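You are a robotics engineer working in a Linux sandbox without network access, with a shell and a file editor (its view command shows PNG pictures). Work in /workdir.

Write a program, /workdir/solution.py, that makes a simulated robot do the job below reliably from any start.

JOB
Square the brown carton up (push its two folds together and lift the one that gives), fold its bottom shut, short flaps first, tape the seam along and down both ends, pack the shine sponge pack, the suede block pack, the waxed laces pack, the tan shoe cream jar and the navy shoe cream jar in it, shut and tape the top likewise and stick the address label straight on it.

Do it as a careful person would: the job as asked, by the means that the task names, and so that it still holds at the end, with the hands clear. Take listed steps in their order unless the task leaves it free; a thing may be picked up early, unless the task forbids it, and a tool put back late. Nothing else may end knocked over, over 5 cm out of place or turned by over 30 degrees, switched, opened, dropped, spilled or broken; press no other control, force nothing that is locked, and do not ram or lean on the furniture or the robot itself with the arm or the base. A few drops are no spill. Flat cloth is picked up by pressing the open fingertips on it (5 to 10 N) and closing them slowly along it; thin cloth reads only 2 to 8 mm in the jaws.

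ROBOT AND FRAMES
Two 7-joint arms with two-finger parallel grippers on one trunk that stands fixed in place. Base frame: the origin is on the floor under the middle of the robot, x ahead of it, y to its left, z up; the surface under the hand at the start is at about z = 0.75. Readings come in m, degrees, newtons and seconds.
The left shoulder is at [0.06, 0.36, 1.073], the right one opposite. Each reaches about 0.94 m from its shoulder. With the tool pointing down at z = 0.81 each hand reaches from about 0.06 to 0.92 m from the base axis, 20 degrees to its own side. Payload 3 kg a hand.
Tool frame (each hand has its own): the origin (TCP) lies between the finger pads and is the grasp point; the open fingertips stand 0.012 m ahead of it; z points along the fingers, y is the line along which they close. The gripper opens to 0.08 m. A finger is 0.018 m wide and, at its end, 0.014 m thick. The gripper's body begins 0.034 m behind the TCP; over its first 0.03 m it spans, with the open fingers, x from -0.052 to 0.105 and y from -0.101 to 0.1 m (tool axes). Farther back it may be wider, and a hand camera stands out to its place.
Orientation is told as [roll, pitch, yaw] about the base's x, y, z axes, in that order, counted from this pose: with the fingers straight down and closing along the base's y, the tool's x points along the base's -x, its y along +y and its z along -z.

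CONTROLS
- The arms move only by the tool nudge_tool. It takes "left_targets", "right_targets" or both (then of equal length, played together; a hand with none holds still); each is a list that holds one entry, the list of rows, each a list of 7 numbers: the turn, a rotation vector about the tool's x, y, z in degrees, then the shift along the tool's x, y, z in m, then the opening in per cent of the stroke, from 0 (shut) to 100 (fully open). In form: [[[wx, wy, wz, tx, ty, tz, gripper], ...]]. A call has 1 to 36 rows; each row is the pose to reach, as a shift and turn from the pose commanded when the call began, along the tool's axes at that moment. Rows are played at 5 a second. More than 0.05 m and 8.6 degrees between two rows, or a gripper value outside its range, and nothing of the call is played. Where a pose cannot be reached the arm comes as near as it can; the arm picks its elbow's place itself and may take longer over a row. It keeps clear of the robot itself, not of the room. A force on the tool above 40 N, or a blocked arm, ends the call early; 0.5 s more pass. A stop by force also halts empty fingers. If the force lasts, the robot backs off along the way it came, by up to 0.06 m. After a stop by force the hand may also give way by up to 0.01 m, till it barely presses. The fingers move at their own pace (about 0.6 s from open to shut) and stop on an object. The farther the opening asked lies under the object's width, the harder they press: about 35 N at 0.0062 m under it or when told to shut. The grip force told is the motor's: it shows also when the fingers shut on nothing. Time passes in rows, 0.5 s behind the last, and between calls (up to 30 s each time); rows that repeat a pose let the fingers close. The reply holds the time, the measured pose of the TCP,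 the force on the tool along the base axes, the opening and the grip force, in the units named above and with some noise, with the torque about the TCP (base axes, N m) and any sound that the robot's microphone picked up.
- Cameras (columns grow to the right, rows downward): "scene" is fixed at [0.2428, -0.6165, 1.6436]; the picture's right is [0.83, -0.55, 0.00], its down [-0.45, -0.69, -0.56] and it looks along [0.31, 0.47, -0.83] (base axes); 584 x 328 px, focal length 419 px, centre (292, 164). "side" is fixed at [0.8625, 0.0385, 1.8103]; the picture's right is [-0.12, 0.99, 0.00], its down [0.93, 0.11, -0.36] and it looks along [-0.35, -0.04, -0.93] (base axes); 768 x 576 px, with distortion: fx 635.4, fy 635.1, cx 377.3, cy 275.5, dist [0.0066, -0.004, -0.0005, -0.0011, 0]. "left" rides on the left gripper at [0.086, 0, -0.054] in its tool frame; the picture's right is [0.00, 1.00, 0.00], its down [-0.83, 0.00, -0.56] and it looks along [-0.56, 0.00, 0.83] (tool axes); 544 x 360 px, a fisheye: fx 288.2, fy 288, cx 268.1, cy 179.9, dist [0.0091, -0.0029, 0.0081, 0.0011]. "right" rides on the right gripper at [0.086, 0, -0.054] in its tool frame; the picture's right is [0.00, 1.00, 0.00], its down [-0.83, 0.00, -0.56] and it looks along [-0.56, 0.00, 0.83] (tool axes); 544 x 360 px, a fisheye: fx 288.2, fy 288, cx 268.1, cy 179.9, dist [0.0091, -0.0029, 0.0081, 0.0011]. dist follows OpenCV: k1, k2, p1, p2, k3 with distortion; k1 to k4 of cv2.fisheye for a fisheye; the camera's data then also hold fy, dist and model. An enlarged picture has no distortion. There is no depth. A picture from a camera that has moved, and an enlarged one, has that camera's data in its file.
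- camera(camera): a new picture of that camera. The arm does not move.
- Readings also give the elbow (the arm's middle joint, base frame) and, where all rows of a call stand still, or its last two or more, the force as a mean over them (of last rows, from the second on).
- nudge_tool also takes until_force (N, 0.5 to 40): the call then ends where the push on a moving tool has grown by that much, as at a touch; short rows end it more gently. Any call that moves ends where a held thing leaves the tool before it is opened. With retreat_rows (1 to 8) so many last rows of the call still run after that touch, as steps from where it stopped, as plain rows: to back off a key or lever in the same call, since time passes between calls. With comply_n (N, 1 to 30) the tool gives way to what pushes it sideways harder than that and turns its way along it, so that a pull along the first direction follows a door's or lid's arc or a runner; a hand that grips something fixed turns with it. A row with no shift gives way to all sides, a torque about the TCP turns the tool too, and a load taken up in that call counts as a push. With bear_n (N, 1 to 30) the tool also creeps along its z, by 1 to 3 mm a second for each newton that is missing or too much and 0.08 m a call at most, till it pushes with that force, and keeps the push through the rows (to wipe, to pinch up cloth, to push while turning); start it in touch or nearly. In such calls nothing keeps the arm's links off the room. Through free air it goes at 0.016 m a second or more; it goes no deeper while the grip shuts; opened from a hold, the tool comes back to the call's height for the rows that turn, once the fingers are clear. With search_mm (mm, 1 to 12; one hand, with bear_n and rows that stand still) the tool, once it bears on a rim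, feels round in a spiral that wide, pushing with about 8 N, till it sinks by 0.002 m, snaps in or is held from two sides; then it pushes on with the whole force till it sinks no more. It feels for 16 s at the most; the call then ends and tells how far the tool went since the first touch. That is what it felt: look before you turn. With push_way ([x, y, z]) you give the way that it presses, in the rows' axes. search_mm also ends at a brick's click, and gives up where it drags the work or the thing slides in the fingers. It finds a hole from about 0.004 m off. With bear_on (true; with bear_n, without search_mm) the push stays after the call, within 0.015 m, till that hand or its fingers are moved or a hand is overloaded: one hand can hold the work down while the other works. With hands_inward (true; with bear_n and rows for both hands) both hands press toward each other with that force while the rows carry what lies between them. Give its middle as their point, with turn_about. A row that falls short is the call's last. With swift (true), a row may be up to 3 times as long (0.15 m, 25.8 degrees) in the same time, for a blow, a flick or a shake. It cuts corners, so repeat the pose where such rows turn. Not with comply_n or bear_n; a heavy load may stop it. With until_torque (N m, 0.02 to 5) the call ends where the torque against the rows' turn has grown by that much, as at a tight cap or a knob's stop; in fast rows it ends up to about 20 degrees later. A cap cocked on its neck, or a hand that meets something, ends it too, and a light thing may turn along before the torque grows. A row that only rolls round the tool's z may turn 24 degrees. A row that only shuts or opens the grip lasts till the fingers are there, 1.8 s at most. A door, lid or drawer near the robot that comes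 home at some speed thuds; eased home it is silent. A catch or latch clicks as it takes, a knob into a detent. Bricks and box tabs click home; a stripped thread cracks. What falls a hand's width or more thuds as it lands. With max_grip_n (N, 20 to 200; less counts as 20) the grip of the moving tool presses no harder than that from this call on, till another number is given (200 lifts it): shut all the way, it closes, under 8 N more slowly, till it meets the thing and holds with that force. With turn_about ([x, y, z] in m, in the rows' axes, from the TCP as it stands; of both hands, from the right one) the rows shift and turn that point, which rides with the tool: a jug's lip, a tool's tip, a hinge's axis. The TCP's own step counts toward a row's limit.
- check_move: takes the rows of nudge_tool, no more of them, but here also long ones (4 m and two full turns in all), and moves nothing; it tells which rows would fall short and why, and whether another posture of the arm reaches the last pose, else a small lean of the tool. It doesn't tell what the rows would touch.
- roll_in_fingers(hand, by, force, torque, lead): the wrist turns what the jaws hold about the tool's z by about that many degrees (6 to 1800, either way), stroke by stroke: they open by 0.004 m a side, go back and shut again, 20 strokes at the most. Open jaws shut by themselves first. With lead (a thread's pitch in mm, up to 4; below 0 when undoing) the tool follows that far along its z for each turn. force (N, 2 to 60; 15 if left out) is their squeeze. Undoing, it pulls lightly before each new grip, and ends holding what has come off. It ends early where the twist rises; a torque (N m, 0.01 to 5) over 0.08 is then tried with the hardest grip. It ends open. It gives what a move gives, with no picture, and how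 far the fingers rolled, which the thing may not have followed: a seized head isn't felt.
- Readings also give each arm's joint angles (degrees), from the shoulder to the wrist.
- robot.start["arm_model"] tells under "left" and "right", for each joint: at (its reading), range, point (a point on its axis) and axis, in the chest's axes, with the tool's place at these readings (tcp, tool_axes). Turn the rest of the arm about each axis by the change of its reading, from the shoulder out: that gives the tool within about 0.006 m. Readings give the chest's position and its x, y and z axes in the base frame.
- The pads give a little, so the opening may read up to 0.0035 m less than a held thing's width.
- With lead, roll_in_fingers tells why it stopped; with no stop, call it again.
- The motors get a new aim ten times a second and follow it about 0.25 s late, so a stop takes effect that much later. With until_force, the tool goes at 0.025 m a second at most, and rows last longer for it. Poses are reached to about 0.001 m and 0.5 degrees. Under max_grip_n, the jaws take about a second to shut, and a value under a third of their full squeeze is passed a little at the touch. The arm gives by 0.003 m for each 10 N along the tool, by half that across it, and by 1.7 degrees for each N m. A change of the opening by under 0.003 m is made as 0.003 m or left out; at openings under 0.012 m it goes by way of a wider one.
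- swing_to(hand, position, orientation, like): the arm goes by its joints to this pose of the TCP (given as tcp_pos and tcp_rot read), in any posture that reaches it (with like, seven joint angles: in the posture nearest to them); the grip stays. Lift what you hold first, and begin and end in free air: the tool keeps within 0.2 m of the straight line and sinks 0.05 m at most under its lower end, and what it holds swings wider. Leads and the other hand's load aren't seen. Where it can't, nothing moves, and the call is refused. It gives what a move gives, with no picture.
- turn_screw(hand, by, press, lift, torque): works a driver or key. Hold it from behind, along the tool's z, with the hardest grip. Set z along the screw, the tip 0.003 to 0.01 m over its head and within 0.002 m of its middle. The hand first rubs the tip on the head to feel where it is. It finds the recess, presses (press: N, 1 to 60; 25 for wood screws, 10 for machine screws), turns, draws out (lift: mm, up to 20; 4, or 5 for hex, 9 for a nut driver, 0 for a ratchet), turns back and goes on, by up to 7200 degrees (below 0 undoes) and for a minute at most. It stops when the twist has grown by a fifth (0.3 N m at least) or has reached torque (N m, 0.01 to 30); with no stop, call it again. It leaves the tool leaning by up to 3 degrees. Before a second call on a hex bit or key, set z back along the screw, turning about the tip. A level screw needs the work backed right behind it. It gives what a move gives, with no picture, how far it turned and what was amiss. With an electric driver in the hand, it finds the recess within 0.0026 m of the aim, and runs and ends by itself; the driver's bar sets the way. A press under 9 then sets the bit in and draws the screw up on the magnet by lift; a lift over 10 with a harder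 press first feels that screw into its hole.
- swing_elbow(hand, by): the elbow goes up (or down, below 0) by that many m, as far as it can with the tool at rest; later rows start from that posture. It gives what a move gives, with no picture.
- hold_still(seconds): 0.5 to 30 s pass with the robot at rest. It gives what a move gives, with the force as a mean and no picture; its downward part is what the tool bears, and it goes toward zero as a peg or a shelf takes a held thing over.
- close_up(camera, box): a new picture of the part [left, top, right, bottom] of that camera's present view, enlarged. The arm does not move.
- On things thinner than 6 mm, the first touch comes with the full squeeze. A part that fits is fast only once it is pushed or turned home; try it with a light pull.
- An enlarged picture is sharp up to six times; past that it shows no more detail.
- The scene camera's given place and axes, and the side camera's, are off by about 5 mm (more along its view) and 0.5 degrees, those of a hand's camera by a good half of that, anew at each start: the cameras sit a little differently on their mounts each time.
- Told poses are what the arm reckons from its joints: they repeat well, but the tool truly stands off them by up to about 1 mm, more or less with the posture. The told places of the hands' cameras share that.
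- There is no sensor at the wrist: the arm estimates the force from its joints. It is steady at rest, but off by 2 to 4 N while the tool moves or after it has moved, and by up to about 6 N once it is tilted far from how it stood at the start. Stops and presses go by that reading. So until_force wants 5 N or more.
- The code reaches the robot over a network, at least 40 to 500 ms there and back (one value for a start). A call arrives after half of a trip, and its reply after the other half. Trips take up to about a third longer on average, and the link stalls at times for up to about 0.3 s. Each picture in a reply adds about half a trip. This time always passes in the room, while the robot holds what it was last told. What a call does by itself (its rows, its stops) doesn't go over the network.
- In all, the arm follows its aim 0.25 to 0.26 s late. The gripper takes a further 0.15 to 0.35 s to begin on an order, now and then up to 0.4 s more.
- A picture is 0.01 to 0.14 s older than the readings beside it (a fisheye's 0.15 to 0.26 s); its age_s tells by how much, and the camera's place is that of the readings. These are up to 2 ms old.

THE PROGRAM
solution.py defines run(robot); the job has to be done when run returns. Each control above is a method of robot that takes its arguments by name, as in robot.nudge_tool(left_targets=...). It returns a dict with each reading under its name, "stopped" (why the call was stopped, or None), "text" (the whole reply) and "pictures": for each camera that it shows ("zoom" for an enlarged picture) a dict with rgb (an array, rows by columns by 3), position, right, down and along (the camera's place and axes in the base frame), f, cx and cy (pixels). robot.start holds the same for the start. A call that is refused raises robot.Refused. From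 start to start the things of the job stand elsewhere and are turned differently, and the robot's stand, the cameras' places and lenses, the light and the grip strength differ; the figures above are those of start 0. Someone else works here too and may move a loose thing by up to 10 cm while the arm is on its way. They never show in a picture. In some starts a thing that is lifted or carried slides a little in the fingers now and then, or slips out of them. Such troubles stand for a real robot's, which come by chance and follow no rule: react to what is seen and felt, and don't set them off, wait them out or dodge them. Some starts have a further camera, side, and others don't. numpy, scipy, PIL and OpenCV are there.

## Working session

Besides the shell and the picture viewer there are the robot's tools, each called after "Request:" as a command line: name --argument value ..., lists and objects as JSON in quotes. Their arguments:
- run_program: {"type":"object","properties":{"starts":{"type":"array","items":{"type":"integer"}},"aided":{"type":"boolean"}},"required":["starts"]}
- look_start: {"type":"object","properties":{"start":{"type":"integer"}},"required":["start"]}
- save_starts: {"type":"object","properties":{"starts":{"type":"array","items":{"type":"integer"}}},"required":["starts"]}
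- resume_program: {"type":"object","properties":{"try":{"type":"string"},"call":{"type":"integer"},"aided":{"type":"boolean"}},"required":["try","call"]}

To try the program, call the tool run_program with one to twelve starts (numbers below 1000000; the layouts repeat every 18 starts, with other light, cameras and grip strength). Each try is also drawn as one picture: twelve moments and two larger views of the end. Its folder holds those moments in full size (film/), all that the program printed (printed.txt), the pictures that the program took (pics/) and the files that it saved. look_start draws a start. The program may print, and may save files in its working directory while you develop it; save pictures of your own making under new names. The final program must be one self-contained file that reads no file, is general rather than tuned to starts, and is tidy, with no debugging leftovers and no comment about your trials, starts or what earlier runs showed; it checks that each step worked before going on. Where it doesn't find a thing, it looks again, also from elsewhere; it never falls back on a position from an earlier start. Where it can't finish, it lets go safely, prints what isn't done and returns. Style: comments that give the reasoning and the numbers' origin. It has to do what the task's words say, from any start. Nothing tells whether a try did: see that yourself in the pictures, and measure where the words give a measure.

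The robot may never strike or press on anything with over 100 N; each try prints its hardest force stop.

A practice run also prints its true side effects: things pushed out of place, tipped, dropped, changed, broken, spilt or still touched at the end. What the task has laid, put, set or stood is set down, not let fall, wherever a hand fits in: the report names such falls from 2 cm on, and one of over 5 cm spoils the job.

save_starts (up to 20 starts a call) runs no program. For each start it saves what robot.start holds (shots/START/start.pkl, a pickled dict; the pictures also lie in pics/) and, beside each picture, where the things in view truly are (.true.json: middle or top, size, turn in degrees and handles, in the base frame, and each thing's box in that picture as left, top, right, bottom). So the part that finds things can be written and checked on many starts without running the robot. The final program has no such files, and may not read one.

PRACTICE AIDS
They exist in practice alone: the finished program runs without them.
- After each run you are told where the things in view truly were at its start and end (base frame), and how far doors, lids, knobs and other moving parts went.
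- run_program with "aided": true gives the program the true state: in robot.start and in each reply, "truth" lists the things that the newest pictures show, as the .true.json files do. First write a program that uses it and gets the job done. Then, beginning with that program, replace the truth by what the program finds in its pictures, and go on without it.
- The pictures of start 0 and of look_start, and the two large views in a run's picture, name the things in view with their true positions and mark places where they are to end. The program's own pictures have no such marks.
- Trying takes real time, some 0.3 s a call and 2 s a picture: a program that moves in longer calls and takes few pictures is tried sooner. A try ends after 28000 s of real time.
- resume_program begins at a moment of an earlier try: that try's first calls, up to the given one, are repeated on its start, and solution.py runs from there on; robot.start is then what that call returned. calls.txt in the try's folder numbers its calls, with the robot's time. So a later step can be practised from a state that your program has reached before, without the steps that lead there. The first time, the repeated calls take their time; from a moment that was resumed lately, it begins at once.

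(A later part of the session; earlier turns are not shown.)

```bash
cd /workdir; cat src/d_job.py
```

```text
# ---------------------------------------------------------------------------------------------
# The job
# ---------------------------------------------------------------------------------------------

WORK_YAW = 50       # turned so, the seam runs where the right arm can lead the gun all along it
# Four viewpoints round the board on each side, as (ahead of the flat, out from it, azimuth, angle, distance).
SURVEY = ((0.0, 0.33, -130, 22, 0.42), (0.03, 0.36, 180, 30, 0.34), (-0.02, 0.3, 180, 2, 0.42), (0.04, 0.26, 90, 28, 0.4))


class Job:
    """The steps, each with its check. self.box is the carton as last seen; its `rest` holds its
    skew and, once it stands, the angles of the near, far, right and left flap."""

    def __init__(self, robot):
        self.rig = Rig(robot)
        self.eyes = Eyes(self.rig)
        self.faults = (Failed, robot.Refused)
        self.felt = []          # (a good's place, the spot) where a fingertip has met something

    def steps(self):
        return [('find the things', self.survey),
                ('open the flat carton', self.open_carton),
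                ('stand it up', self.stand_carton),
                ('square it', self.square_carton),
                ('fold its bottom shut', self.shut),
                ('tape its bottom', self.tape_seam),
                ('turn it over', self.turn_carton),
                ('pack the goods', self.pack_goods),
                ('fold its top shut', self.shut),
                ('tape its top', self.tape_seam),
                ('stick the label on', self.stick_label)]

    def let_go(self):
        self.rig.release()
        for h in HANDS:
            self.rig.rise(h)

    def achieve(self, done, act, look, tries=4):
        """Act and look again till it is done. A thing that was moved meanwhile is just sought anew."""
        why = 'it did not take'
        for _ in range(tries):
            if done():
                return
            try:
                act()
            except Moved as moved:
                why = moved
                for h in HANDS:
                    self.rig.rise(h)
            except self.faults as fault:
                why = fault
                self.let_go()
            look()
        if not done():
            raise Failed(why)

    def see_box(self, kind=None, c=None, yaw=None, rest=None):
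        """Look for the carton, both as it should be now and as it was."""
        was = self.box
        should = np.r_[(was.c if c is None else c)[:2], was.yaw if yaw is None else yaw, was.rest if rest is None else rest]
        guesses = [(kind or was.kind, should)]
        if kind or c is not None or was.kind is LYING:
            guesses.append((was.kind, was.pose))
        self.box = self.eyes.find(*guesses)

    def box_at(self, c, yaw):
        return norm(self.box.c - c) < 0.02 and abs(self.box.yaw - yaw) < 6

    # The places -----------------------------------------------------------------------------

    def survey(self):
        rig, eyes = self.rig, self.eyes
        for h in HANDS[::-1]:
            rig.park(h)
        # The flat lies somewhere in front of the robot, with a board on each side of it.
        flat = eyes.find((LYING, V(0.62, 0.04, 0, 2)), reach=0.25)
        self.order_board, self.goods = self.survey_board('left', flat, GOODS)
        tool_board, (self.gun, self.label) = self.survey_board('right', flat, (GUN, LABEL_FED))
        self.plan({'left': self.order_board, 'right': tool_board})
        self.box = eyes.find((LYING, flat.pose))

    def survey_board(self, h, flat, kinds):
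        """Look at one board from all round, calibrate that hand's camera on it and find what lies on it."""
        eyes, lens, kind, s = self.eyes, self.eyes.lenses[h], BOARDS[h], SIDE[h]
        middle = at(flat.c - flat.u * 0.085, TABLE)
        views = [eyes.look(middle + X * ahead, [(h, s * out, s * azimuth, down, far)])[0]
                 for ahead, out, azimuth, down, far in SURVEY]
        guess = V(middle[0], middle[1] + s * 0.36, 0, 1)
        hiding = [feeder(fit(LABEL_FED, views, guess[:3], 0.22))] if LABEL_FED in kinds else []
        board = fit(kind, [view.anew(hiding) for view in views], guess, 0.15)
        lens.match([view.picture for view in views + flat.finder.views if view.lens is lens],
                   board.c[0] - kind.size[0] / 2 - 0.03)
        lens.calibrate(0)
        board = fit(kind, [view.anew(hiding) for view in views], board.pose, 0) or eyes.find((kind, guess))
        # A board that seems too large tells how much nearer the camera is than it is said to be.
        far = np.mean([norm(view.origin - at(board.c, BOARD_TOP)) for view in board.finder.views])
        lens.calibrate(np.clip((board.rest[0] - 1) * far, -0.01, 0.01))
        views, guess = [view.anew() for view in views], np.r_[board.pose[:3], BOARD_TOP]
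        guesses = [(thing, guess[:len(thing.steps)]) for thing in kinds]
        things = [fit(thing, views, pose, 0.13) or eyes.find((thing, pose)) for thing, pose in guesses]
        self.rig.park(h)
        return board, things

    def plan(self, boards):
        """The carton has the lane between the boards, which is little wider than the flat."""
        def edge(h, x):
            board = boards[h]
            point = board.c - SIDE[h] * board.u * board.kind.size[1] / 2
            return point[1] + (x - point[0]) * board.w[1] / board.w[0]

        near = {h: boards[h].c[0] - boards[h].kind.size[0] / 2 for h in HANDS}
        # The flat is opened so near that the right hand's body (0.1 m) stays short of the tape roll.
        x = near['right'] + 0.046
        left, right = edge('left', x), max(edge('right', x + dx) for dx in (-0.035, 0.135))
        # The left fingertips need 0.034 m of table beside the fold; the right ones can stay over the board.
        self.flat_place = V(x, right + max(0.003, (left - right - FLAT_LEN - 0.034) / 2) + FLAT_LEN - 0.12, 0)
        # Standing, it stays on the table (whose edge is some 0.045 m short of the boards) but near
        # enough for the wrists, and between the tape roll and the goods.
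        x = max(0.58, min(near.values()) + 0.075)
        self.lane = V(x, (left + right) / 2, 0)
        # At the gun the gripper's body (0.101 m to each side) must miss the feeder and the corner of
        # the turned carton (0.148 m). Apart from that, the farther right the easier for the right arm.
        self.gun_home = self.gun.c + self.gun.u * max(0, self.crowding()), self.gun.yaw
        self.work_place = V(x, max(-0.045, gun_grip(*self.gun_home)[0][1] + 0.256), 0)
        # Turning over and packing need room for the left hand's body on the side of the goods.
        self.fill_place = V(x, min(left - 0.21, self.lane[1] + 0.02), 0)
        self.spare_place = V(x, right + HALF_U + 0.012, 0)

    def crowding(self):
        """How much too near the gun lies to the feeder, which reaches 0.06 m from the label."""
        return 0.168 - (self.gun.c - self.label.c) @ self.label.u

    # The carton -----------------------------------------------------------------------------

    def open_carton(self):
        def placed():
            return norm(self.box.c - self.flat_place) < 0.012 and abs(self.box.yaw) < 2.5

        def act():
            if self.box.rest[0] < 12:
                self.achieve(placed, lambda: slide_flat(self.rig, self.eyes, self.box, self.flat_place),
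                             lambda: self.see_box(c=self.flat_place, yaw=0))
            open_flat(self.rig, self.eyes, self.box, x_end())

        def x_end():
            """The level hand that stands it up needs room between the tube and its own shoulder."""
            return max(self.flat_place[0], 0.6 + 0.055 * ramp(-self.lane[1], 0, 0.12))

        # It springs back to about 45 degrees, and has then come 0.12 m to the right.
        self.achieve(lambda: self.box.rest[0] > 32, act,
                     lambda: self.see_box(c=V(x_end(), self.flat_place[1] - 0.12), rest=[45]))

    def stand_carton(self):
        # The pinch is 0.065 m from the middle of the hanging tube.
        self.achieve(lambda: self.box.kind is UPTURNED,
                     lambda: stand_up(self.rig, self.eyes, self.box, self.lane + X * 0.065),
                     lambda: self.see_box(UPTURNED, self.lane, 0, (55, 0, 0, 0, 0)))

    def place_open(self, c, yaw):
        """Bring the open carton to a place, and square it on the way if it is not."""
        def square():
            return abs(self.box.rest[0] - 90) < 5

        self.achieve(lambda: square() and self.box_at(c, yaw),
                     lambda: carry_open(self.rig, self.eyes, self.box, c, yaw, None if square() else self.lane),
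                     lambda: self.see_box(c=c, yaw=yaw, rest=np.r_[90, self.box.rest[1:]]))

    def square_carton(self):
        # A near flap that has been bent out is weaker than the far one: the carton then gives way
        # toward it by 0.009 m as the two are folded.
        self.place_open(self.work_place + heading(WORK_YAW) * 0.009 * (self.box.rest[1] < -30), WORK_YAW)

    def shut(self):
        self.square_carton()
        self.achieve(lambda: min(self.box.rest[3:]) > 40, lambda: fold_short(self.rig, self.eyes, self.box),
                     lambda: self.see_box(rest=np.r_[self.box.rest[:3], 88, 88]))
        self.achieve(lambda: min(self.box.rest[1:3]) > 38, lambda: fold_long(self.rig, self.eyes, self.box),
                     lambda: self.see_box(rest=(90, 52, 52, 88, 88)))

    def see_gun(self):
        self.rig.park('left')
        self.gun = self.eyes.find((GUN, self.gun.pose))
        self.label = fit(LABEL_FED, self.gun.finder.views, self.label.pose, 0.13) or self.label

    def tape_seam(self):
        rig, eyes = self.rig, self.eyes

        def act():
            self.see_gun()
            self.achieve(lambda: self.crowding() < 0.004, lambda: shift_gun(rig, eyes, self.gun, self.crowding()), self.see_gun)
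            tape(rig, eyes, self.gun, self.box, self.gun_home)

        def look():
            """The usual views show the seam and the left end; the right end needs one more."""
            nonlocal taped
            self.see_box(rest=(90, 90, 90, 90, 90))
            box = self.box
            end = eyes.look(at(box.c - box.u * 0.1, box.top - 0.02), [('right', 0, box.yaw - 115, 48, 0.27)])
            taped = min(box.rest[1:3]) > 70 and tape_shows(box, box.finder.views + end, (-1, 1))

        taped = False
        self.achieve(lambda: taped, act, look)

    def turn_carton(self):
        def look():
            """Both ways up it has much the same outline, so the tape on top tells."""
            upturned = self.box
            self.see_box(UPRIGHT, rest=(90, 0, 0, 0, 0))
            views = self.box.finder.views
            upturned = fit(UPTURNED, views, np.r_[self.box.pose[:3], upturned.rest], 0)
            self.box = upturned if tape_shows(upturned, views, ()) else fit(UPRIGHT, views, np.r_[self.box.pose[:4], 0, 0, 0, 0], 0)

        def act():
            self.achieve(lambda: self.box_at(self.fill_place, 0),
                         lambda: carry_shut(self.rig, self.eyes, self.box, self.fill_place),
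                         lambda: self.see_box(c=self.fill_place, yaw=0))
            turn_over(self.rig, self.eyes, self.box)

        self.achieve(lambda: self.box.kind is UPRIGHT, act, look)

    # The goods and the label ----------------------------------------------------------------

    def pack_goods(self):
        rig, eyes = self.rig, self.eyes
        self.achieve(lambda: self.box.rest[1] < -30, lambda: splay_near_flap(rig, eyes, self.box),
                     lambda: self.see_box(rest=(90, -45, 0, 0, 0)))
        # The hand only fits over the carton's middle line, so the goods make two piles there: the
        # packs, largest first, by the far wall and the jars by the near one. Both end under the lid.
        piles = {0.032: FLOOR, -0.047: FLOOR}
        while self.goods:
            across = -0.047 if self.goods[0].kind.jar else 0.032
            piles[across] += self.pack_next(across, piles[across])
            self.goods.pop(0)
        self.see_box()

    def see_good(self, astray):
        """The next good. One that is astray may lie anywhere between its board and the carton."""
        thing, board = self.goods[0], self.order_board
        kinds = fallen(thing.kind) if astray else [thing.kind]
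        guess = np.r_[(thing.c + self.box.c + Y * HALF_U)[:2] / 2, 0, (TABLE + BOARD_TOP) / 2] if astray else thing.pose
        self.rig.park('right')
        thing = self.eyes.find(*[(kind, guess) for kind in kinds], reach=0.24 if astray else 0.13)
        on_board = all(abs((thing.c - board.c) @ axis) < size / 2 for axis, size in zip((board.w, board.u), board.kind.size))
        guess = np.r_[thing.pose[:3], BOARD_TOP if on_board else TABLE]
        return max((fit(kind, thing.finder.views, guess, 0.015) for kind in kinds), key=lambda seen: seen.quality)

    def grasp(self, thing):
        """The hold on a good and the way that the camera is to point; None if the carton is in the way.
        Only -45 to 275 degrees let the wrist turn to the carton. Room for the fingers comes first."""
        def room(grasp, solids):
            hold, yaw = grasp
            return min(0.003, clearance(*hold.pose(thing.c, yaw, thing.rest[0]), hold.kind.size[1] + SPARE, solids))

        yaws = np.arange(-45, 275, 22.5) if thing.kind.most else thing.yaw + np.arange(-360, 541, 180)
        ways = holds(thing)
        yaws = [yaw for yaw in sorted(yaws, key=lambda yaw: abs(yaw - 110))
                if -45 <= yaw <= 275 and reaches('left', *ways[0].pose(thing.c, yaw, thing.rest[0]), 50)]
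        grasps = [grasp for grasp in itertools.product(ways, yaws) if room(grasp, self.box.solids()) == 0.003]
        others = [solid for other in self.goods[1:] for solid in other.solids()]
        others += [spot for c, spot in self.felt if norm(c - thing.c) < 0.006]
        return max(grasps, key=lambda grasp: round(room(grasp, others), 4), default=None)

    def put_back(self, thing):
        """Bring a good back to its own place on the board, where the hand can take it as it should."""
        own = self.goods[0]
        grasps = self.grasp(thing), self.grasp(own)
        if None in grasps:
            raise Failed(f'the hand cannot get at {thing.kind.name}')
        hold, yaw = grasps[0][0], grasps[1][1]
        place = own.c, yaw, BOARD_TOP
        if hold.on_end():       # so that it tips over into that place
            place = own.c + heading(yaw) * hold.kind.size[2] / 2, yaw - 90, BOARD_TOP
        carry_good(self.rig, hold, take_good(self.rig, self.eyes, thing, *grasps[0]), place)
        lower_good(self.rig, hold, place, BOARD_TOP + 0.03)

    def pack_next(self, across, foot):
        """Returns by how much the pile is sure to have grown; a good that slips may also fall in."""
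        rig, eyes, kind = self.rig, self.eyes, self.goods[0].kind
        packed, astray, grown = False, False, 0

        def act():
            nonlocal packed, grown
            thing = self.see_good(astray)
            if self.grasp(thing) is None:
                self.place_open(self.spare_place, 0)
                thing = self.see_good(True)
            grasp = self.grasp(thing)
            try:
                if grasp is None or grasp[0].shift or grasp[0].on_end() or self.box_at(self.spare_place, 0):
                    self.put_back(thing)
                elif self.box_at(self.fill_place, 0):
                    # Over the near pile, the gripper's back meets the carton's rim 0.017 m above the floor.
                    pack(rig, eyes, thing, *grasp, self.box, across, max(foot, FLOOR + 0.017 * (across < 0)))
                    packed, grown = lies_in(self.box, kind, eyes.view('left')), thing.kind.size[2]
            except Blocked:         # by a thing that was not seen, so the next grasp has to be another
                self.felt += [(thing.c, spot) for spot in fingertips(rig.pos('left'), rig.axes('left'), rig.width('left'))]
                raise
            if not self.box_at(self.fill_place, 0):
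                self.place_open(self.fill_place, 0)

        def look():
            nonlocal packed, astray
            if not packed:
                self.see_box()
                rig.park('right')
                above = eyes.look(at(self.box.c, FLOOR), [('left', 0, 180, 4, 0.38)])[0]
                packed, astray = lies_in(self.box, kind, above), True

        self.achieve(lambda: packed, act, look, tries=7)
        return grown

    def stick_label(self):
        rig, eyes = self.rig, self.eyes
        stage = 'fed'

        def act():
            nonlocal stage
            rig.park('left')
            if stage == 'fed':
                self.label = eyes.find((LABEL_FED, self.label.pose))
                take_label(rig, eyes, self.label)
                stage = 'held'
            # In the middle of the near flap, as the leaflet shows it.
            lay_label(rig, eyes, self.box, self.box.c - self.box.w * 0.04)
            stage = 'laid'

        self.achieve(lambda: stage == 'laid', act, self.see_box)
        box = self.box
        guess = np.r_[(box.c - box.w * 0.04)[:2], box.yaw + 90]
        label = fit(LABEL_LAID, box.finder.views, guess, 0.06) or eyes.find((LABEL_LAID, guess))
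        rig.park('left')
        press_label(rig, label, box)
        self.see_box()
        label = fit(LABEL_LAID, self.box.finder.views, label.pose, 0.03)
        if not label or abs(wrap(label.yaw - self.box.yaw, 90)) > 5:
            raise Failed('the label does not lie straight on the lid')


def run(robot):
    job = Job(robot)
    steps = job.steps()
    try:
        while steps:
            steps[0][1]()
            steps.pop(0)
    except job.faults as why:
        print(f'Stopped, as {why}. Not done: {", ".join(what for what, _ in steps)}.')
    try:
        if steps:
            job.let_go()
        for h in HANDS:
            job.rig.park(h)
    except job.faults as why:
        print(f'The hands are not parked, as {why}.')
```

```bash
cd /workdir; cat src/b_see.py
```

```text
# ---------------------------------------------------------------------------------------------
# The things, as lists of convex solids (arrays of corners). Sizes are those of the products.
# ---------------------------------------------------------------------------------------------

TABLE = 0.75
BOARD_TOP = TABLE + 0.009
CARD, FLAP = 0.004, 0.086           # the card's thickness; a flap from its crease to its free edge
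FLOOR = TABLE + CARD                # of the upright carton
HALF_U, HALF_W = 0.122, 0.087       # from the carton's middle to the middle of a short and a long wall
FLAT_LEN, TUBE_LEN = 0.41, 0.273    # the flat from fold to fold, and from flap edge to flap edge
LID_FILLED, LID_UPTURNED = 0.853, 0.9385    # the shut top, upright and standing on the other flaps
LABEL_Z, LABEL_SIZE = 0.834, (0.114, 0.076)
SIGNS = V(*[(i, j, k) for i in (-1, 1) for j in (-1, 1) for k in (-1, 1)])
RING = V(*[(cosd(a), sind(a), 0) for a in range(0, 360, 18)])


def box_axes(yaw):
    """w across the carton (or along any other thing), u square to it on its left."""
    return heading(yaw), heading(yaw + 90)


def block(middle, a, b, c):
    """The solid that reaches by +-a, +-b and +-c from its middle."""
    return middle + SIGNS @ np.array([a, b, c])


def slab(x, y, yaw, size, top, height):
    w, u = box_axes(yaw)
    return block(V(x, y, top - height / 2), w * size[0] / 2, u * size[1] / 2, Z * height / 2)


def drum(middle, radius, low, high):
    return np.vstack([at(middle, z) + RING * radius for z in (low, high)])


def lying_tube(x, y, yaw, skew):
    """The carton on a long wall whose middle is (x, y), with the short walls risen by skew (2 is flat)."""
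    w, u = box_axes(yaw)
    short = 0.085 * (Z * sind(skew) - u * cosd(skew))
    thick = CARD * (1 - ramp(skew, 10, 30) / 2)
    walls = block(V(x, y, TABLE + thick) + short, w * TUBE_LEN / 2, u * 0.12, short)
    return [np.vstack([walls + Z * thick, walls - Z * thick, walls + u * CARD * sind(skew), walls - u * CARD * sind(skew)])]


def standing_tube(lid, x, y, yaw, skew, *flaps):
    """flaps: how far the near, far, right and left one are turned in (0 upright, 90 shut)."""
    w, u = box_axes(yaw)
    d = w * sind(skew) - u * cosd(skew)         # along the short walls
    n = u * sind(skew) + w * cosd(skew)
    c, eaves = V(x, y, 0), lid - CARD
    solids = [np.vstack([block(at(c, (TABLE + eaves) / 2), u * (HALF_U + k) - u * 0.0005, d * (HALF_W - k) - d * 0.0005, Z * (eaves - TABLE) / 2)
                         for k in (CARD / 2, -CARD / 2)])]
    creases = [(at(c + s * d * HALF_W, lid - 0.002), u * 0.119, -s * w) for s in (-1, 1)]
    creases += [(at(c + s * u * HALF_U, lid - 0.006), d * 0.083, -s * n) for s in (-1, 1)]
    for (crease, half, inward), angle in zip(creases, flaps):
        out = inward * sind(angle) + Z * cosd(angle)
        solids.append(block(crease + out * FLAP / 2, half, out * FLAP / 2, (inward * cosd(angle) - Z * sind(angle)) * CARD / 2))
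    return solids


def gun_reds(x, y, yaw):
    """The red handle and hub of the gun lying on its side, with the handle's middle at (x, y)."""
    w, u = box_axes(yaw)
    handle, hub = V(x, y, 0) + w * 0.006, V(x, y, 0) + w * 0.13 + u * 0.027
    return [slab(*handle[:2], yaw, (0.128, 0.02), 0.801, 0.028), drum(hub, 0.036, 0.811, 0.812)]


def feeder(label):
    """The feeder with the label that sticks out of it, and 0.01 m to spare."""
    return slab(*(label.c + label.w * 0.015)[:2], label.yaw, (0.165, 0.14), LABEL_Z + 0.005, LABEL_Z - BOARD_TOP)


def hand_solids(p, R, width):
    """A hand's two fingers, its body with the camera, and its wrist, with 2 mm to spare."""
    fingers = [V(*[(x, s * (width / 2 + y), z) for x in (-0.011, 0.011) for y, z in
                   ((-0.002, 0.014), (0.016, 0.014), (0.03, -0.012), (0.032, -0.04), (-0.002, -0.04))]) for s in (-1, 1)]
    body = block(V(0, 0, -0.07), X * 0.034, Y * 0.104, Z * 0.038)
    rest = [block(V(0.028, 0, -0.062), X * 0.08, Y * 0.03, Z * 0.02), drum(V(0, 0, 0), 0.06, -0.27, -0.1)]
    return [p + solid @ R.T for solid in fingers + [body] + rest]


def fingertips(p, R, width):
    """What lies just ahead of the two fingertips."""
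    tips = [V(0, s * (width + FINGER_THICK) / 2, TIP + 0.005) for s in (-1, 1)]
    return [p + block(tip, X * 0.004, Y * FINGER_THICK / 2, Z * 0.005) @ R.T for tip in tips]


def clearance(p, R, width, solids):
    """The least gap between these solids and a hand that comes straight down to its pose. The gap
    between two solids is the shortest mean of the differences between their corners."""
    gaps = [1.0]
    for part, solid in itertools.product(hand_solids(p, R, width), solids):
        spans = (np.vstack([part, part + Z * 0.2])[:, None] - solid).reshape(-1, 3)
        gaps.append(optimize.nnls(np.vstack([spans.T, np.ones(len(spans))]), V(0, 0, 0, 1))[1])
    return min(gaps)


class Kind(NamedTuple):
    """A sort of thing. Its pose is (x, y, yaw) and whatever else its shape takes."""
    name: str
    colour: str
    shape: object
    top: float              # height of its top
    steps: tuple            # for each part of the pose, a step that the fit can bridge; 0 if it is fixed
    turn: float             # how far its yaw is sought round the expected one
    looks: tuple            # where it is looked at from, then from where if it was not found
    most: object = None     # see Finder
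    size: tuple = None      # length, width and height of goods
    jar: bool = False


# A viewpoint: the hand, how far left of the thing it aims, the camera's azimuth from the thing, its
# angle off the vertical and its distance. The carton is seen from two sides that are 100 degrees apart.
BOTH_HANDS = ((('left', 0, 128, 36, 0.46), ('right', 0, -128, 36, 0.46)),
              (('left', 0.17, 165, 22, 0.5), ('right', -0.17, -165, 22, 0.5)))
ONE_HAND = {h: (((h, 0, 180, 30, 0.28),), ((h, 0, 180, 5, 0.4),), ((h, 0, 90 * SIDE[h], 28, 0.4),)) for h in HANDS}
WIDE_LOOKS = ((('left', 0, 180, 12, 0.4), ('left', 0, 90, 30, 0.4)), (('left', 0.1, 140, 25, 0.45),))


def board(name, h, size):
    def shape(x, y, yaw, scale):
        return [slab(x, y, yaw, V(*size) * scale, BOARD_TOP, 0.001)]
    return Kind(name, 'board', shape, BOARD_TOP, (0.008, 0.008, 3, 0.02), 12, ONE_HAND[h], size=size)


def standing(lid):
    return Kind('the carton', 'card', partial(standing_tube, lid), lid, (0.015, 0.015, 6, 5, 0, 0, 0, 0), 18, BOTH_HANDS)


def label_at(z, looks):
    def shape(x, y, yaw):
        return [slab(x, y, yaw, LABEL_SIZE, z, 0)]
    return Kind('the address label', 'white', shape, z, (0.008, 0.008, 6), 12, looks)


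def good(name, colour, size, looks=ONE_HAND['left']):
    """A pack, or a jar if it is as long as wide. Its pose ends with the height of its foot. Only a
    jar's lid (0.012 m) is sure to have its colour all round."""
    length, width, height = size

    def pack(x, y, yaw, foot):
        return [slab(x, y, yaw, size, foot + height, height)]

    def jar(bare, x, y, yaw, foot):
        return [drum(V(x, y, 0), width / 2, foot + bare, foot + height)]

    top = BOARD_TOP + height
    if length > width:
        return Kind(name, colour, pack, top, (0.007, 0.007, 15, 0), 90, looks, None, size)
    return Kind(name, colour, partial(jar, height - 0.012), top, (0.007, 0.007, 0, 0), 0, looks, partial(jar, 0), size, True)


def fallen(kind):
    """A good in all the ways that it may lie after a fall. It takes two views to tell them apart."""
    length, width, height = kind.size

    def on_its_side(x, y, yaw, foot):
        """The ends of a jar, with its white label between them."""
        ends = [drum(V(0, 0, 0), width / 2, low, high) - Z * height / 2 for low, high in ((0, 0.005), (0.024, height))]
        return [end @ (rot(Z, yaw) @ rot(X, 90)).T + V(x, y, foot + width / 2) for end in ends]

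    if kind.jar:
        return [kind._replace(looks=WIDE_LOOKS), kind._replace(
            looks=WIDE_LOOKS, shape=on_its_side, most=None, turn=180, steps=(0.007, 0.007, 15, 0), size=(width, height, width))]
    sizes = kind.size, (length, height, width), (width, height, length)
    return [good(kind.name, kind.colour, size, WIDE_LOOKS) for size in sizes]


BOARDS = {'left': board('the board with the order', 'left', (0.225, 0.23)),
          'right': board('the board with the tools', 'right', (0.36, 0.28))}
LYING = Kind('the carton', 'card', lying_tube, TABLE + 0.08, (0.02, 0.02, 8, 6), 16, BOTH_HANDS)
UPTURNED, UPRIGHT = standing(LID_UPTURNED), standing(LID_FILLED)
GUN = Kind('the tape gun', 'red', gun_reds, 0.8, (0.008, 0.008, 5), 20, ONE_HAND['right'])
LABEL_FED, LABEL_LAID = label_at(LABEL_Z, ONE_HAND['right']), label_at(LID_FILLED + 0.002, BOTH_HANDS)
GOODS = (good('the shine sponge pack', 'red', (0.1, 0.048, 0.036)),
         good('the suede block pack', 'yellow', (0.07, 0.04, 0.026)),
         good('the waxed laces pack', 'green', (0.09, 0.03, 0.022)),
         good('the tan shoe cream jar', 'tan', (0.049, 0.049, 0.04)),
         good('the navy shoe cream jar', 'navy', (0.049, 0.049, 0.04)))


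# ---------------------------------------------------------------------------------------------
# Seeing: a thing is found by fitting the outline of its solids to its colour in the pictures
# ---------------------------------------------------------------------------------------------

# Colour is taken as (ln R/G, ln G/B), which shade does not change. Each entry: the hue of that
# pair and how far off it may be (degrees), and the least and the most strength.
COLOURS = {'card': (56, 17, 0.2, 0.62), 'red': (2, 16, 0.38, 9), 'yellow': (79, 13, 0.5, 9),
           'green': (152, 32, 0.22, 9), 'tan': (44, 18, 0.4, 9), 'navy': (-111, 30, 0.2, 9)}
PLANE_F, PLANE_SIZE = 288, (800, 688)       # a flat picture that holds all of the fisheye's


def chroma(rgb):
    level = np.log(cv2.GaussianBlur(rgb.astype(np.float32), (0, 0), 0.7) + 4)
    return level[..., :2] - level[..., 1:], level[..., 1]


def camera_rays(picture, pixels):
    """Unit rays in the fisheye's own axes."""
    xy = (pixels - V(picture['cx'], picture['cy'])) / V(picture['f'], picture['fy'])
    drawn = np.linalg.norm(xy, axis=-1, keepdims=True) + 1e-9
    angle = drawn
    for _ in range(6):
        angle = drawn / np.polyval(np.r_[picture['dist'][::-1], 1], angle ** 2)
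    return np.concatenate([xy / drawn * np.sin(angle), np.cos(angle)], -1)


def camera_pose(picture, mount):
    axes = Rotation.from_matrix(np.column_stack([picture[k] for k in ('right', 'down', 'along')])).as_matrix()
    return V(*picture['position']) + axes @ mount[3:], axes @ Rotation.from_rotvec(mount[:3]).as_matrix()


def rays_meet(one, a, other, b, mount):
    """For rays a of one picture and b of another: by how much they miss, how far off and how high."""
    (p, A), (q, B) = camera_pose(one, mount), camera_pose(other, mount)
    a, b = a @ A.T, b @ B.T
    square = np.cross(a, b)
    size = (square ** 2).sum(1) + 1e-9
    far = (np.cross(q - p, b) * square).sum(1) / size
    return square @ (q - p) / np.sqrt(size), far, p[2] + far * a[:, 2]


class Lens:
    """What is the same in all pictures of one hand's camera: distortion, colour cast, mount error."""

    def __init__(self, picture):
        x, y = np.meshgrid(*[(np.arange(n) - n / 2) / PLANE_F for n in PLANE_SIZE])
        r = np.hypot(x, y) + 1e-9
        angle = np.arctan(r)
        scale = angle * np.polyval(np.r_[picture['dist'][::-1], 1], angle ** 2) / r
        self.map = np.dstack([picture['cx'] + picture['f'] * x * scale, picture['cy'] + picture['fy'] * y * scale]).astype(np.float32)
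        # Each pixel of the flat picture counts for the part of a real one that it shows.
        self.weight = (angle / r * np.cos(angle) ** 2 * self.flatten(np.ones(picture['rgb'].shape[:2]))).astype(np.float32)
        self.mount, self.pairs = np.zeros(6), []
        # Table, floor and robot are grey and fill most of a view from high up: that gives the cast.
        tones = chroma(picture['rgb'])[0].reshape(-1, 2)
        self.cast = np.zeros(2, np.float32)
        for near in (0.2, 0.1):
            self.cast = np.median(tones[np.linalg.norm(tones - self.cast, axis=1) < near], axis=0)

    def flatten(self, image):
        return cv2.remap(image.astype(np.float32), self.map, None, cv2.INTER_LINEAR)

    def match(self, pictures, beyond):
        """Pair up spots that show in two pictures. Only those on the table (x over `beyond`) are
        used, as the floor's pattern repeats itself."""
        sift, spots = cv2.SIFT_create(contrastThreshold=0.02, enable_precise_upscale=True), []
        for picture in pictures:
            grey = cv2.normalize(cv2.cvtColor(picture['rgb'], cv2.COLOR_RGB2GRAY), None, 0, 255, cv2.NORM_MINMAX)
            points, marks = sift.detectAndCompute(grey, None)
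            rays = camera_rays(picture, V(*[p.pt for p in points]))
            origin, axes = camera_pose(picture, self.mount)
            x = origin[0] + (rays @ axes[0]) * (BOARD_TOP - origin[2]) / (rays @ axes[2])
            keep = (x > beyond) & (V(*[p.size for p in points]) < 12)
            spots.append((picture, rays[keep], marks[keep]))
        for (one, a, marks_a), (other, b, marks_b) in itertools.combinations(spots, 2):
            if min(len(a), len(b)) < 3 or norm(V(*one['position']) - other['position']) < 0.05:
                continue
            best = [m for m, n in cv2.BFMatcher().knnMatch(marks_a, marks_b, k=2) if m.distance < 0.85 * n.distance]
            a, b = a[[m.queryIdx for m in best]], b[[m.trainIdx for m in best]]
            gap, far, z = rays_meet(one, a, other, b, self.mount)
            keep = (abs(gap) < 0.015) & (far > 0.15) & (abs(z - 0.84) < 0.11)
            self.pairs.append((one, a[keep], other, b[keep]))

    def calibrate(self, depth):
        """The mount is off by some 3 mm and 0.3 degrees, which is too much for the jaws. Find the
        correction under which the rays to the paired spots meet. They tell little of the error
        along the view, so that one is given."""
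        def misses(rest, spread):
            gaps = [np.divide(*rays_meet(*pair, np.r_[rest, depth])[:2]) / spread for pair in self.pairs]
            return np.concatenate(gaps + [rest[:3] / 0.005, rest[3:] / 0.003])

        for spread in (0.006, 0.0015):      # radians: the mount's error first, then half a pixel
            found = optimize.least_squares(misses, self.mount[:5], loss='cauchy', x_scale=0.003, args=(spread,))
            self.mount = np.r_[found.x, depth]


class View:
    """One picture, with the solids that hide part of it (the robot's own hands)."""

    def __init__(self, picture, lens, hiding):
        self.picture, self.lens, self.hiding = picture, lens, hiding
        self.origin, self.axes = camera_pose(picture, lens.mount)
        self.known = lens.weight * (1 - self.cover(hiding))

    def anew(self, hiding=()):
        """The same picture with the lens as it is calibrated now, and more that hides part of it."""
        return View(self.picture, self.lens, self.hiding + list(hiding))

    def cover(self, solids, shrink=1):
        """The mask of the flat picture's pixels that these solids fill."""
        mask = np.zeros((PLANE_SIZE[1] // shrink, PLANE_SIZE[0] // shrink), np.uint8)
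        for solid in solids:
            seen = (solid - self.origin) @ self.axes
            ahead = seen[:, 2] > 0.005
            if not ahead.all():             # cut off what lies behind the camera
                a, b = seen[ahead][:, None], seen[~ahead][None]
                seen = np.vstack([a[:, 0], (a + (b - a) * ((a[..., 2:] - 0.005) / (a[..., 2:] - b[..., 2:]))).reshape(-1, 3)])
            if len(seen):
                pixels = (seen[:, :2] / seen[:, 2:] * PLANE_F + V(*PLANE_SIZE) / 2 + 0.5) / shrink - 0.5
                out = pixels - pixels.mean(0)       # the drawing adds half a pixel all round
                pixels -= out * 0.6 / (np.hypot(*out.T)[:, None] + 1)
                cv2.fillConvexPoly(mask, cv2.convexHull((pixels * 16).astype(np.int32)), 1, shift=4)
        return mask

    def strength(self, solid):
        """How strong the colour is where this solid shows; nan if it does not."""
        shown = self.cover([solid]) * self.known > 0
        strength = self.lens.flatten(np.linalg.norm(chroma(self.picture['rgb'])[0] - self.lens.cast, axis=-1))
        return np.median(strength[shown]) if shown.sum() > 30 else np.nan

    def votes(self, colour):
        """Per pixel of the flat picture: up to +1 for this colour, -1 against, 0 where nothing can be told."""
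        tones, level = chroma(self.picture['rgb'])
        a, b = np.moveaxis(tones - self.lens.cast, -1, 0)
        strength, known = np.hypot(a, b), self.known
        if colour == 'board':       # lighter than the grey around it; coloured things tell nothing
            grey = (strength < 0.2).astype(np.float32)
            known = known * self.lens.flatten(grey)

            def blur(image, size):
                return cv2.GaussianBlur(image * grey, (0, 0), size) / (cv2.GaussianBlur(grey, (0, 0), size) + 1e-3)

            # The fine contrast places the edge, the coarse one leads to it; the floor's pattern must sum to 0.
            vote = np.clip((level - blur(level, 5)) / 0.08, -1, 1) + np.clip((blur(level, 3) - blur(level, 14)) / 0.3, -1, 1)
            vote = np.clip(vote - blur(vote, 25), -1, 1) * grey
        elif colour == 'white':     # the label is far lighter than all else near it
            vote = np.clip(np.minimum((level - np.percentile(level, 99) + 0.3) / 0.1, (0.24 - strength) / 0.05), -1, 1)
        else:
            hue, spread, least, most = COLOURS[colour]
            off = abs(wrap(np.degrees(np.arctan2(b, a)) - hue))
            vote = np.clip(np.minimum((spread - off) / 5, (strength - least) / 0.06), -1, 1)
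            vote = np.minimum(vote, np.clip((most - strength) / 0.06, 0, 1))
            if colour == 'tan':     # card deep in the carton is nearly as strong, but its ln R/G is under 0.34
                vote = np.clip((a - 0.36) / 0.04, -1, vote)
            vote *= np.clip((np.exp(level) - 10) / 10, 0.1, 1)
        return self.lens.flatten(cv2.GaussianBlur(vote, (0, 0), 1.2)) * self.known, known


class Finder:
    """Fits a shape to one colour in a few views at once. A thing that has the colour only in part
    is fitted with a second shape as well, the least and the most of it."""

    def __init__(self, views, colour, shape, most=None):
        self.views, self.shape, self.most = views, shape, most
        self.maps = {1: [view.votes(colour) for view in views]}
        small = (PLANE_SIZE[0] // 4, PLANE_SIZE[1] // 4)
        self.maps[4] = [[16 * cv2.resize(m, small, interpolation=cv2.INTER_AREA) for m in pair] for pair in self.maps[1]]

    def score(self, pose, shrink):
        total = 0.0
        for solids in [shape(*pose) for shape in (self.shape, self.most) if shape]:
            for view, (votes, _) in zip(self.views, self.maps[shrink]):
                mask = view.cover(solids, shrink)
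                x, y, w, h = cv2.boundingRect(mask)
                total += float(np.einsum('ij,ij', votes[y:y + h, x:x + w], mask[y:y + h, x:x + w]))
        return total

    def refine(self, pose, steps, usual=None, shrinks=(4, 1, 1)):
        """Climb to the best fit. Parts with no step stay; with `usual`, a part that the pictures
        leave open keeps to that value, at the price of 20 pixels for being one step off."""
        pose, steps = V(*pose), V(*steps)
        free = np.eye(len(pose))[steps > 0] * steps

        def cost(change, shrink):
            tried = pose + change @ free
            held = 0 if usual is None else np.nansum(((tried - usual) / np.where(steps > 0, steps, 1)) ** 2)
            return 20 * held - self.score(tried, shrink)

        for size, shrink in zip((1.0, 0.4, 0.15), shrinks):
            start = np.vstack([np.zeros(len(free)), np.eye(len(free)) * size])
            found = optimize.minimize(cost, start[0], args=(shrink,), method='Nelder-Mead', options=dict(
                initial_simplex=start - start.mean(0), xatol=0.03 * shrink, fatol=np.inf, maxfev=70 * len(free)))
            pose = pose + found.x @ free
        return pose

    def quality(self, pose):
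        """How well the outline parts the colour from the rest: 1 at best, 0 or less where nothing is."""
        solids, sums = self.shape(*pose), np.zeros((2, 2))
        for view, maps in zip(self.views, self.maps[1]):
            mask = view.cover(solids)
            bands = mask - cv2.erode(mask, np.ones((11, 11))), cv2.dilate(mask, np.ones((11, 11))) - mask
            sums += [[(m * band).sum() for m in maps] for band in bands]
        inside, outside = sums[:, 0] / (sums[:, 1] + 100)
        return (inside - outside) / 2

    def search(self, poses, steps):
        """The best fit from the most likely of these poses. Two of the five starts lie well away
        from the rest, in case those are all on another thing of that colour."""
        starts = []
        for pose in sorted(poses, key=lambda pose: -self.score(pose, 4)):
            apart = 2.5 * steps[0] if len(starts) < 3 else 0.07
            if len(starts) < 5 and all(math.dist(pose[:2], other[:2]) > apart for other in starts):
                starts.append(pose)
        return self.refine(max((self.refine(start, steps, None, (4, 4)) for start in starts), key=self.quality), steps)


class Seen:
    """A thing as it was seen: c is its place, w and u are its axes."""

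    def __init__(self, kind, finder, pose):
        self.kind, self.finder, self.pose, self.top = kind, finder, pose, kind.top
        self.c, self.yaw, self.rest = at(pose, 0), pose[2], pose[3:]
        self.w, self.u = box_axes(self.yaw)
        self.quality = finder.quality(pose)

    def __bool__(self):
        """A true outline fits with 0.6 to 0.8, less under glare or in shade."""
        return bool(self.quality > 0.4)

    def solids(self):
        return (self.kind.most or self.kind.shape)(*self.pose)


def fit(kind, views, guess, reach, turn=None):
    """The best fit of a thing within `reach` of the guessed pose."""
    finder, turn = Finder(views, kind.colour, kind.shape, kind.most), turn or kind.turn
    step = 2 * kind.steps[0]
    offsets = np.arange(-(reach // step), reach // step + 1) * step
    yaws = np.linspace(-turn, turn, 2 * math.ceil(turn / (3 * kind.steps[2])) + 1) if kind.steps[2] else [0]
    poses = [(guess[0] + dx, guess[1] + dy, guess[2] + yaw, *guess[3:]) for dx in offsets for dy in offsets for yaw in yaws]
    pose = finder.search(poses, kind.steps)
    if kind in (UPTURNED, UPRIGHT):
        # Try each flap in each of its states. One that the outline does not show keeps the
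        # expected state: 300 pixels are a third of the least that a flap adds when it does show.
        for i in range(4, 8):
            pose[i] = max((guess[i], -45, 0, 50, 90), key=lambda angle: 300 * (angle == guess[i])
                          + finder.score(np.r_[pose[:i], angle, pose[i + 1:]], 1))
        pose = finder.refine(pose, (0.004, 0.004, 2, 3, 8, 8, 8, 8), np.r_[[np.nan] * 3, pose[3:]])
    return Seen(kind, finder, pose)


class Eyes:
    """Takes the hand cameras to where they see well, and finds things with them."""

    CAMERA_AT, CAMERA_TILT = V(0.086, 0, -0.054), 34        # in the tool frame

    def __init__(self, rig):
        self.rig, self.lenses = rig, {}

    def view(self, h, held=()):
        rig = self.rig
        time.sleep(0.4)         # a picture is up to 0.26 s old, and the arm has to be at rest in it
        picture = rig.robot.camera(camera=h)['pictures'][h]
        if h not in self.lenses:
            self.lenses[h] = Lens(picture)
        hiding = [solid for k in HANDS for solid in hand_solids(rig.pos(k), rig.axes(k), rig.width(k))[:3 if k == h else 5]]
        return View(picture, self.lenses[h], hiding + list(held))

    def aim(self, target, h, aside, azimuth, down, far):
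        """Go to a viewpoint or, if it is out of reach, to one more toward the shoulder."""
        target = target + Y * aside
        home = math.degrees(math.atan2(*(SHOULDER[h] - target)[1::-1]))
        for nearer in (0, 0.1, 0.2, 0.35, 0.5, 1):
            side, tilt = heading(azimuth + wrap(home - azimuth) * nearer), down + max(0, 40 - down) * nearer
            R = hand(leaning(side, tilt - self.CAMERA_TILT), side)
            p = target + (side * sind(tilt) + Z * cosd(tilt)) * far - R @ self.CAMERA_AT
            if reaches(h, p, R, 45):
                break
        self.rig.swing(h, p, R, 45)

    def look(self, target, viewpoints):
        """One hand takes its viewpoints in turn. Of two, the one nearer to the work clears off first."""
        if len(viewpoints) > len({viewpoint[0] for viewpoint in viewpoints}):
            return [self.look(target, [viewpoint])[0] for viewpoint in viewpoints]
        for viewpoint in sorted(viewpoints, key=lambda viewpoint: norm(self.rig.p[viewpoint[0]] - target)):
            self.aim(target, *viewpoint)
        return [self.view(viewpoint[0]) for viewpoint in viewpoints]

    def find(self, *guesses, reach=0.13):
        """Find a thing that should be as one of the guesses (kind, pose) says; `reach` allows for its
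        being moved by 0.1 m. If it is not there, look from elsewhere and seek it farther off."""
        kind, guess = guesses[0]
        flaps_up = 0.02 * (kind in (UPTURNED, UPRIGHT))
        views = []
        for count, viewpoints in enumerate(kind.looks, 1):
            views += self.look(at(guess, kind.top + flaps_up), viewpoints)
            fits = [fit(k, views, pose, reach + 0.08 * (count - 1), min(max(90, k.turn), k.turn * count)) for k, pose in guesses]
            best = max(fits, key=lambda seen: seen.quality)
            if best:
                return best
        raise Failed(f'{kind.name} was not found')

    def confirm(self, seen, *hands, held=()):
        """A last look from where the hands are, past the solids that they hold. Returns the thing as
        seen from there. An unmoved thing fits within 0.005 m of where it was."""
        kind = seen.kind
        finder = Finder([self.view(h, held) for h in hands], kind.colour, kind.shape, kind.most)
        steps = np.r_[0.008, 0.008, min(3, kind.steps[2]), np.zeros(len(seen.rest))]
        now = Seen(kind, finder, finder.refine(seen.pose, steps))
        if norm(now.c - seen.c) > 0.01 or abs(now.yaw - seen.yaw) > 10 or now.quality < 0.1:
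            raise Moved(f'{kind.name} has moved')
        return now


def lies_in(box, kind, view):
    """Whether a good's colour shows within the carton's rim, on 0.4 times its smallest side or more."""
    rim = slab(*box.c[:2], box.yaw, (2 * HALF_W - 0.01, 2 * HALF_U - 0.01), box.top, 0)
    pixels = (view.votes(kind.colour)[0].clip(0) * view.cover([rim])).sum()
    return pixels * ((view.origin[2] - TABLE) / PLANE_F) ** 2 > 0.4 * kind.size[1] * kind.size[2]


def tape_shows(box, views, ends):
    """Tape is a stronger brown than card, by 0.25 to 0.8. Compare spots along the seam, and 0.02 m
    down the given ends, with the card on both sides of them."""
    spots = [(at(box.c + box.u * along, box.top), box.u * 0.02, Z) for along in (-0.09, -0.03, 0.03, 0.09)]
    spots += [(at(box.c + s * box.u * (HALF_U + CARD / 2), box.top - 0.022), Z * 0.012, s * box.u) for s in ends]

    def contrast(view, middle, half):
        left, on, right = (view.strength(block(middle + box.w * across, half, box.w * 0.01, 0 * Z)) for across in (-0.05, 0, 0.05))
        return on - (left + right) / 2

    return all(any(unit(view.origin - middle) @ facing > 0.2 and contrast(view, middle, half) > 0.2 for view in views)
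               for middle, half, facing in spots)
```

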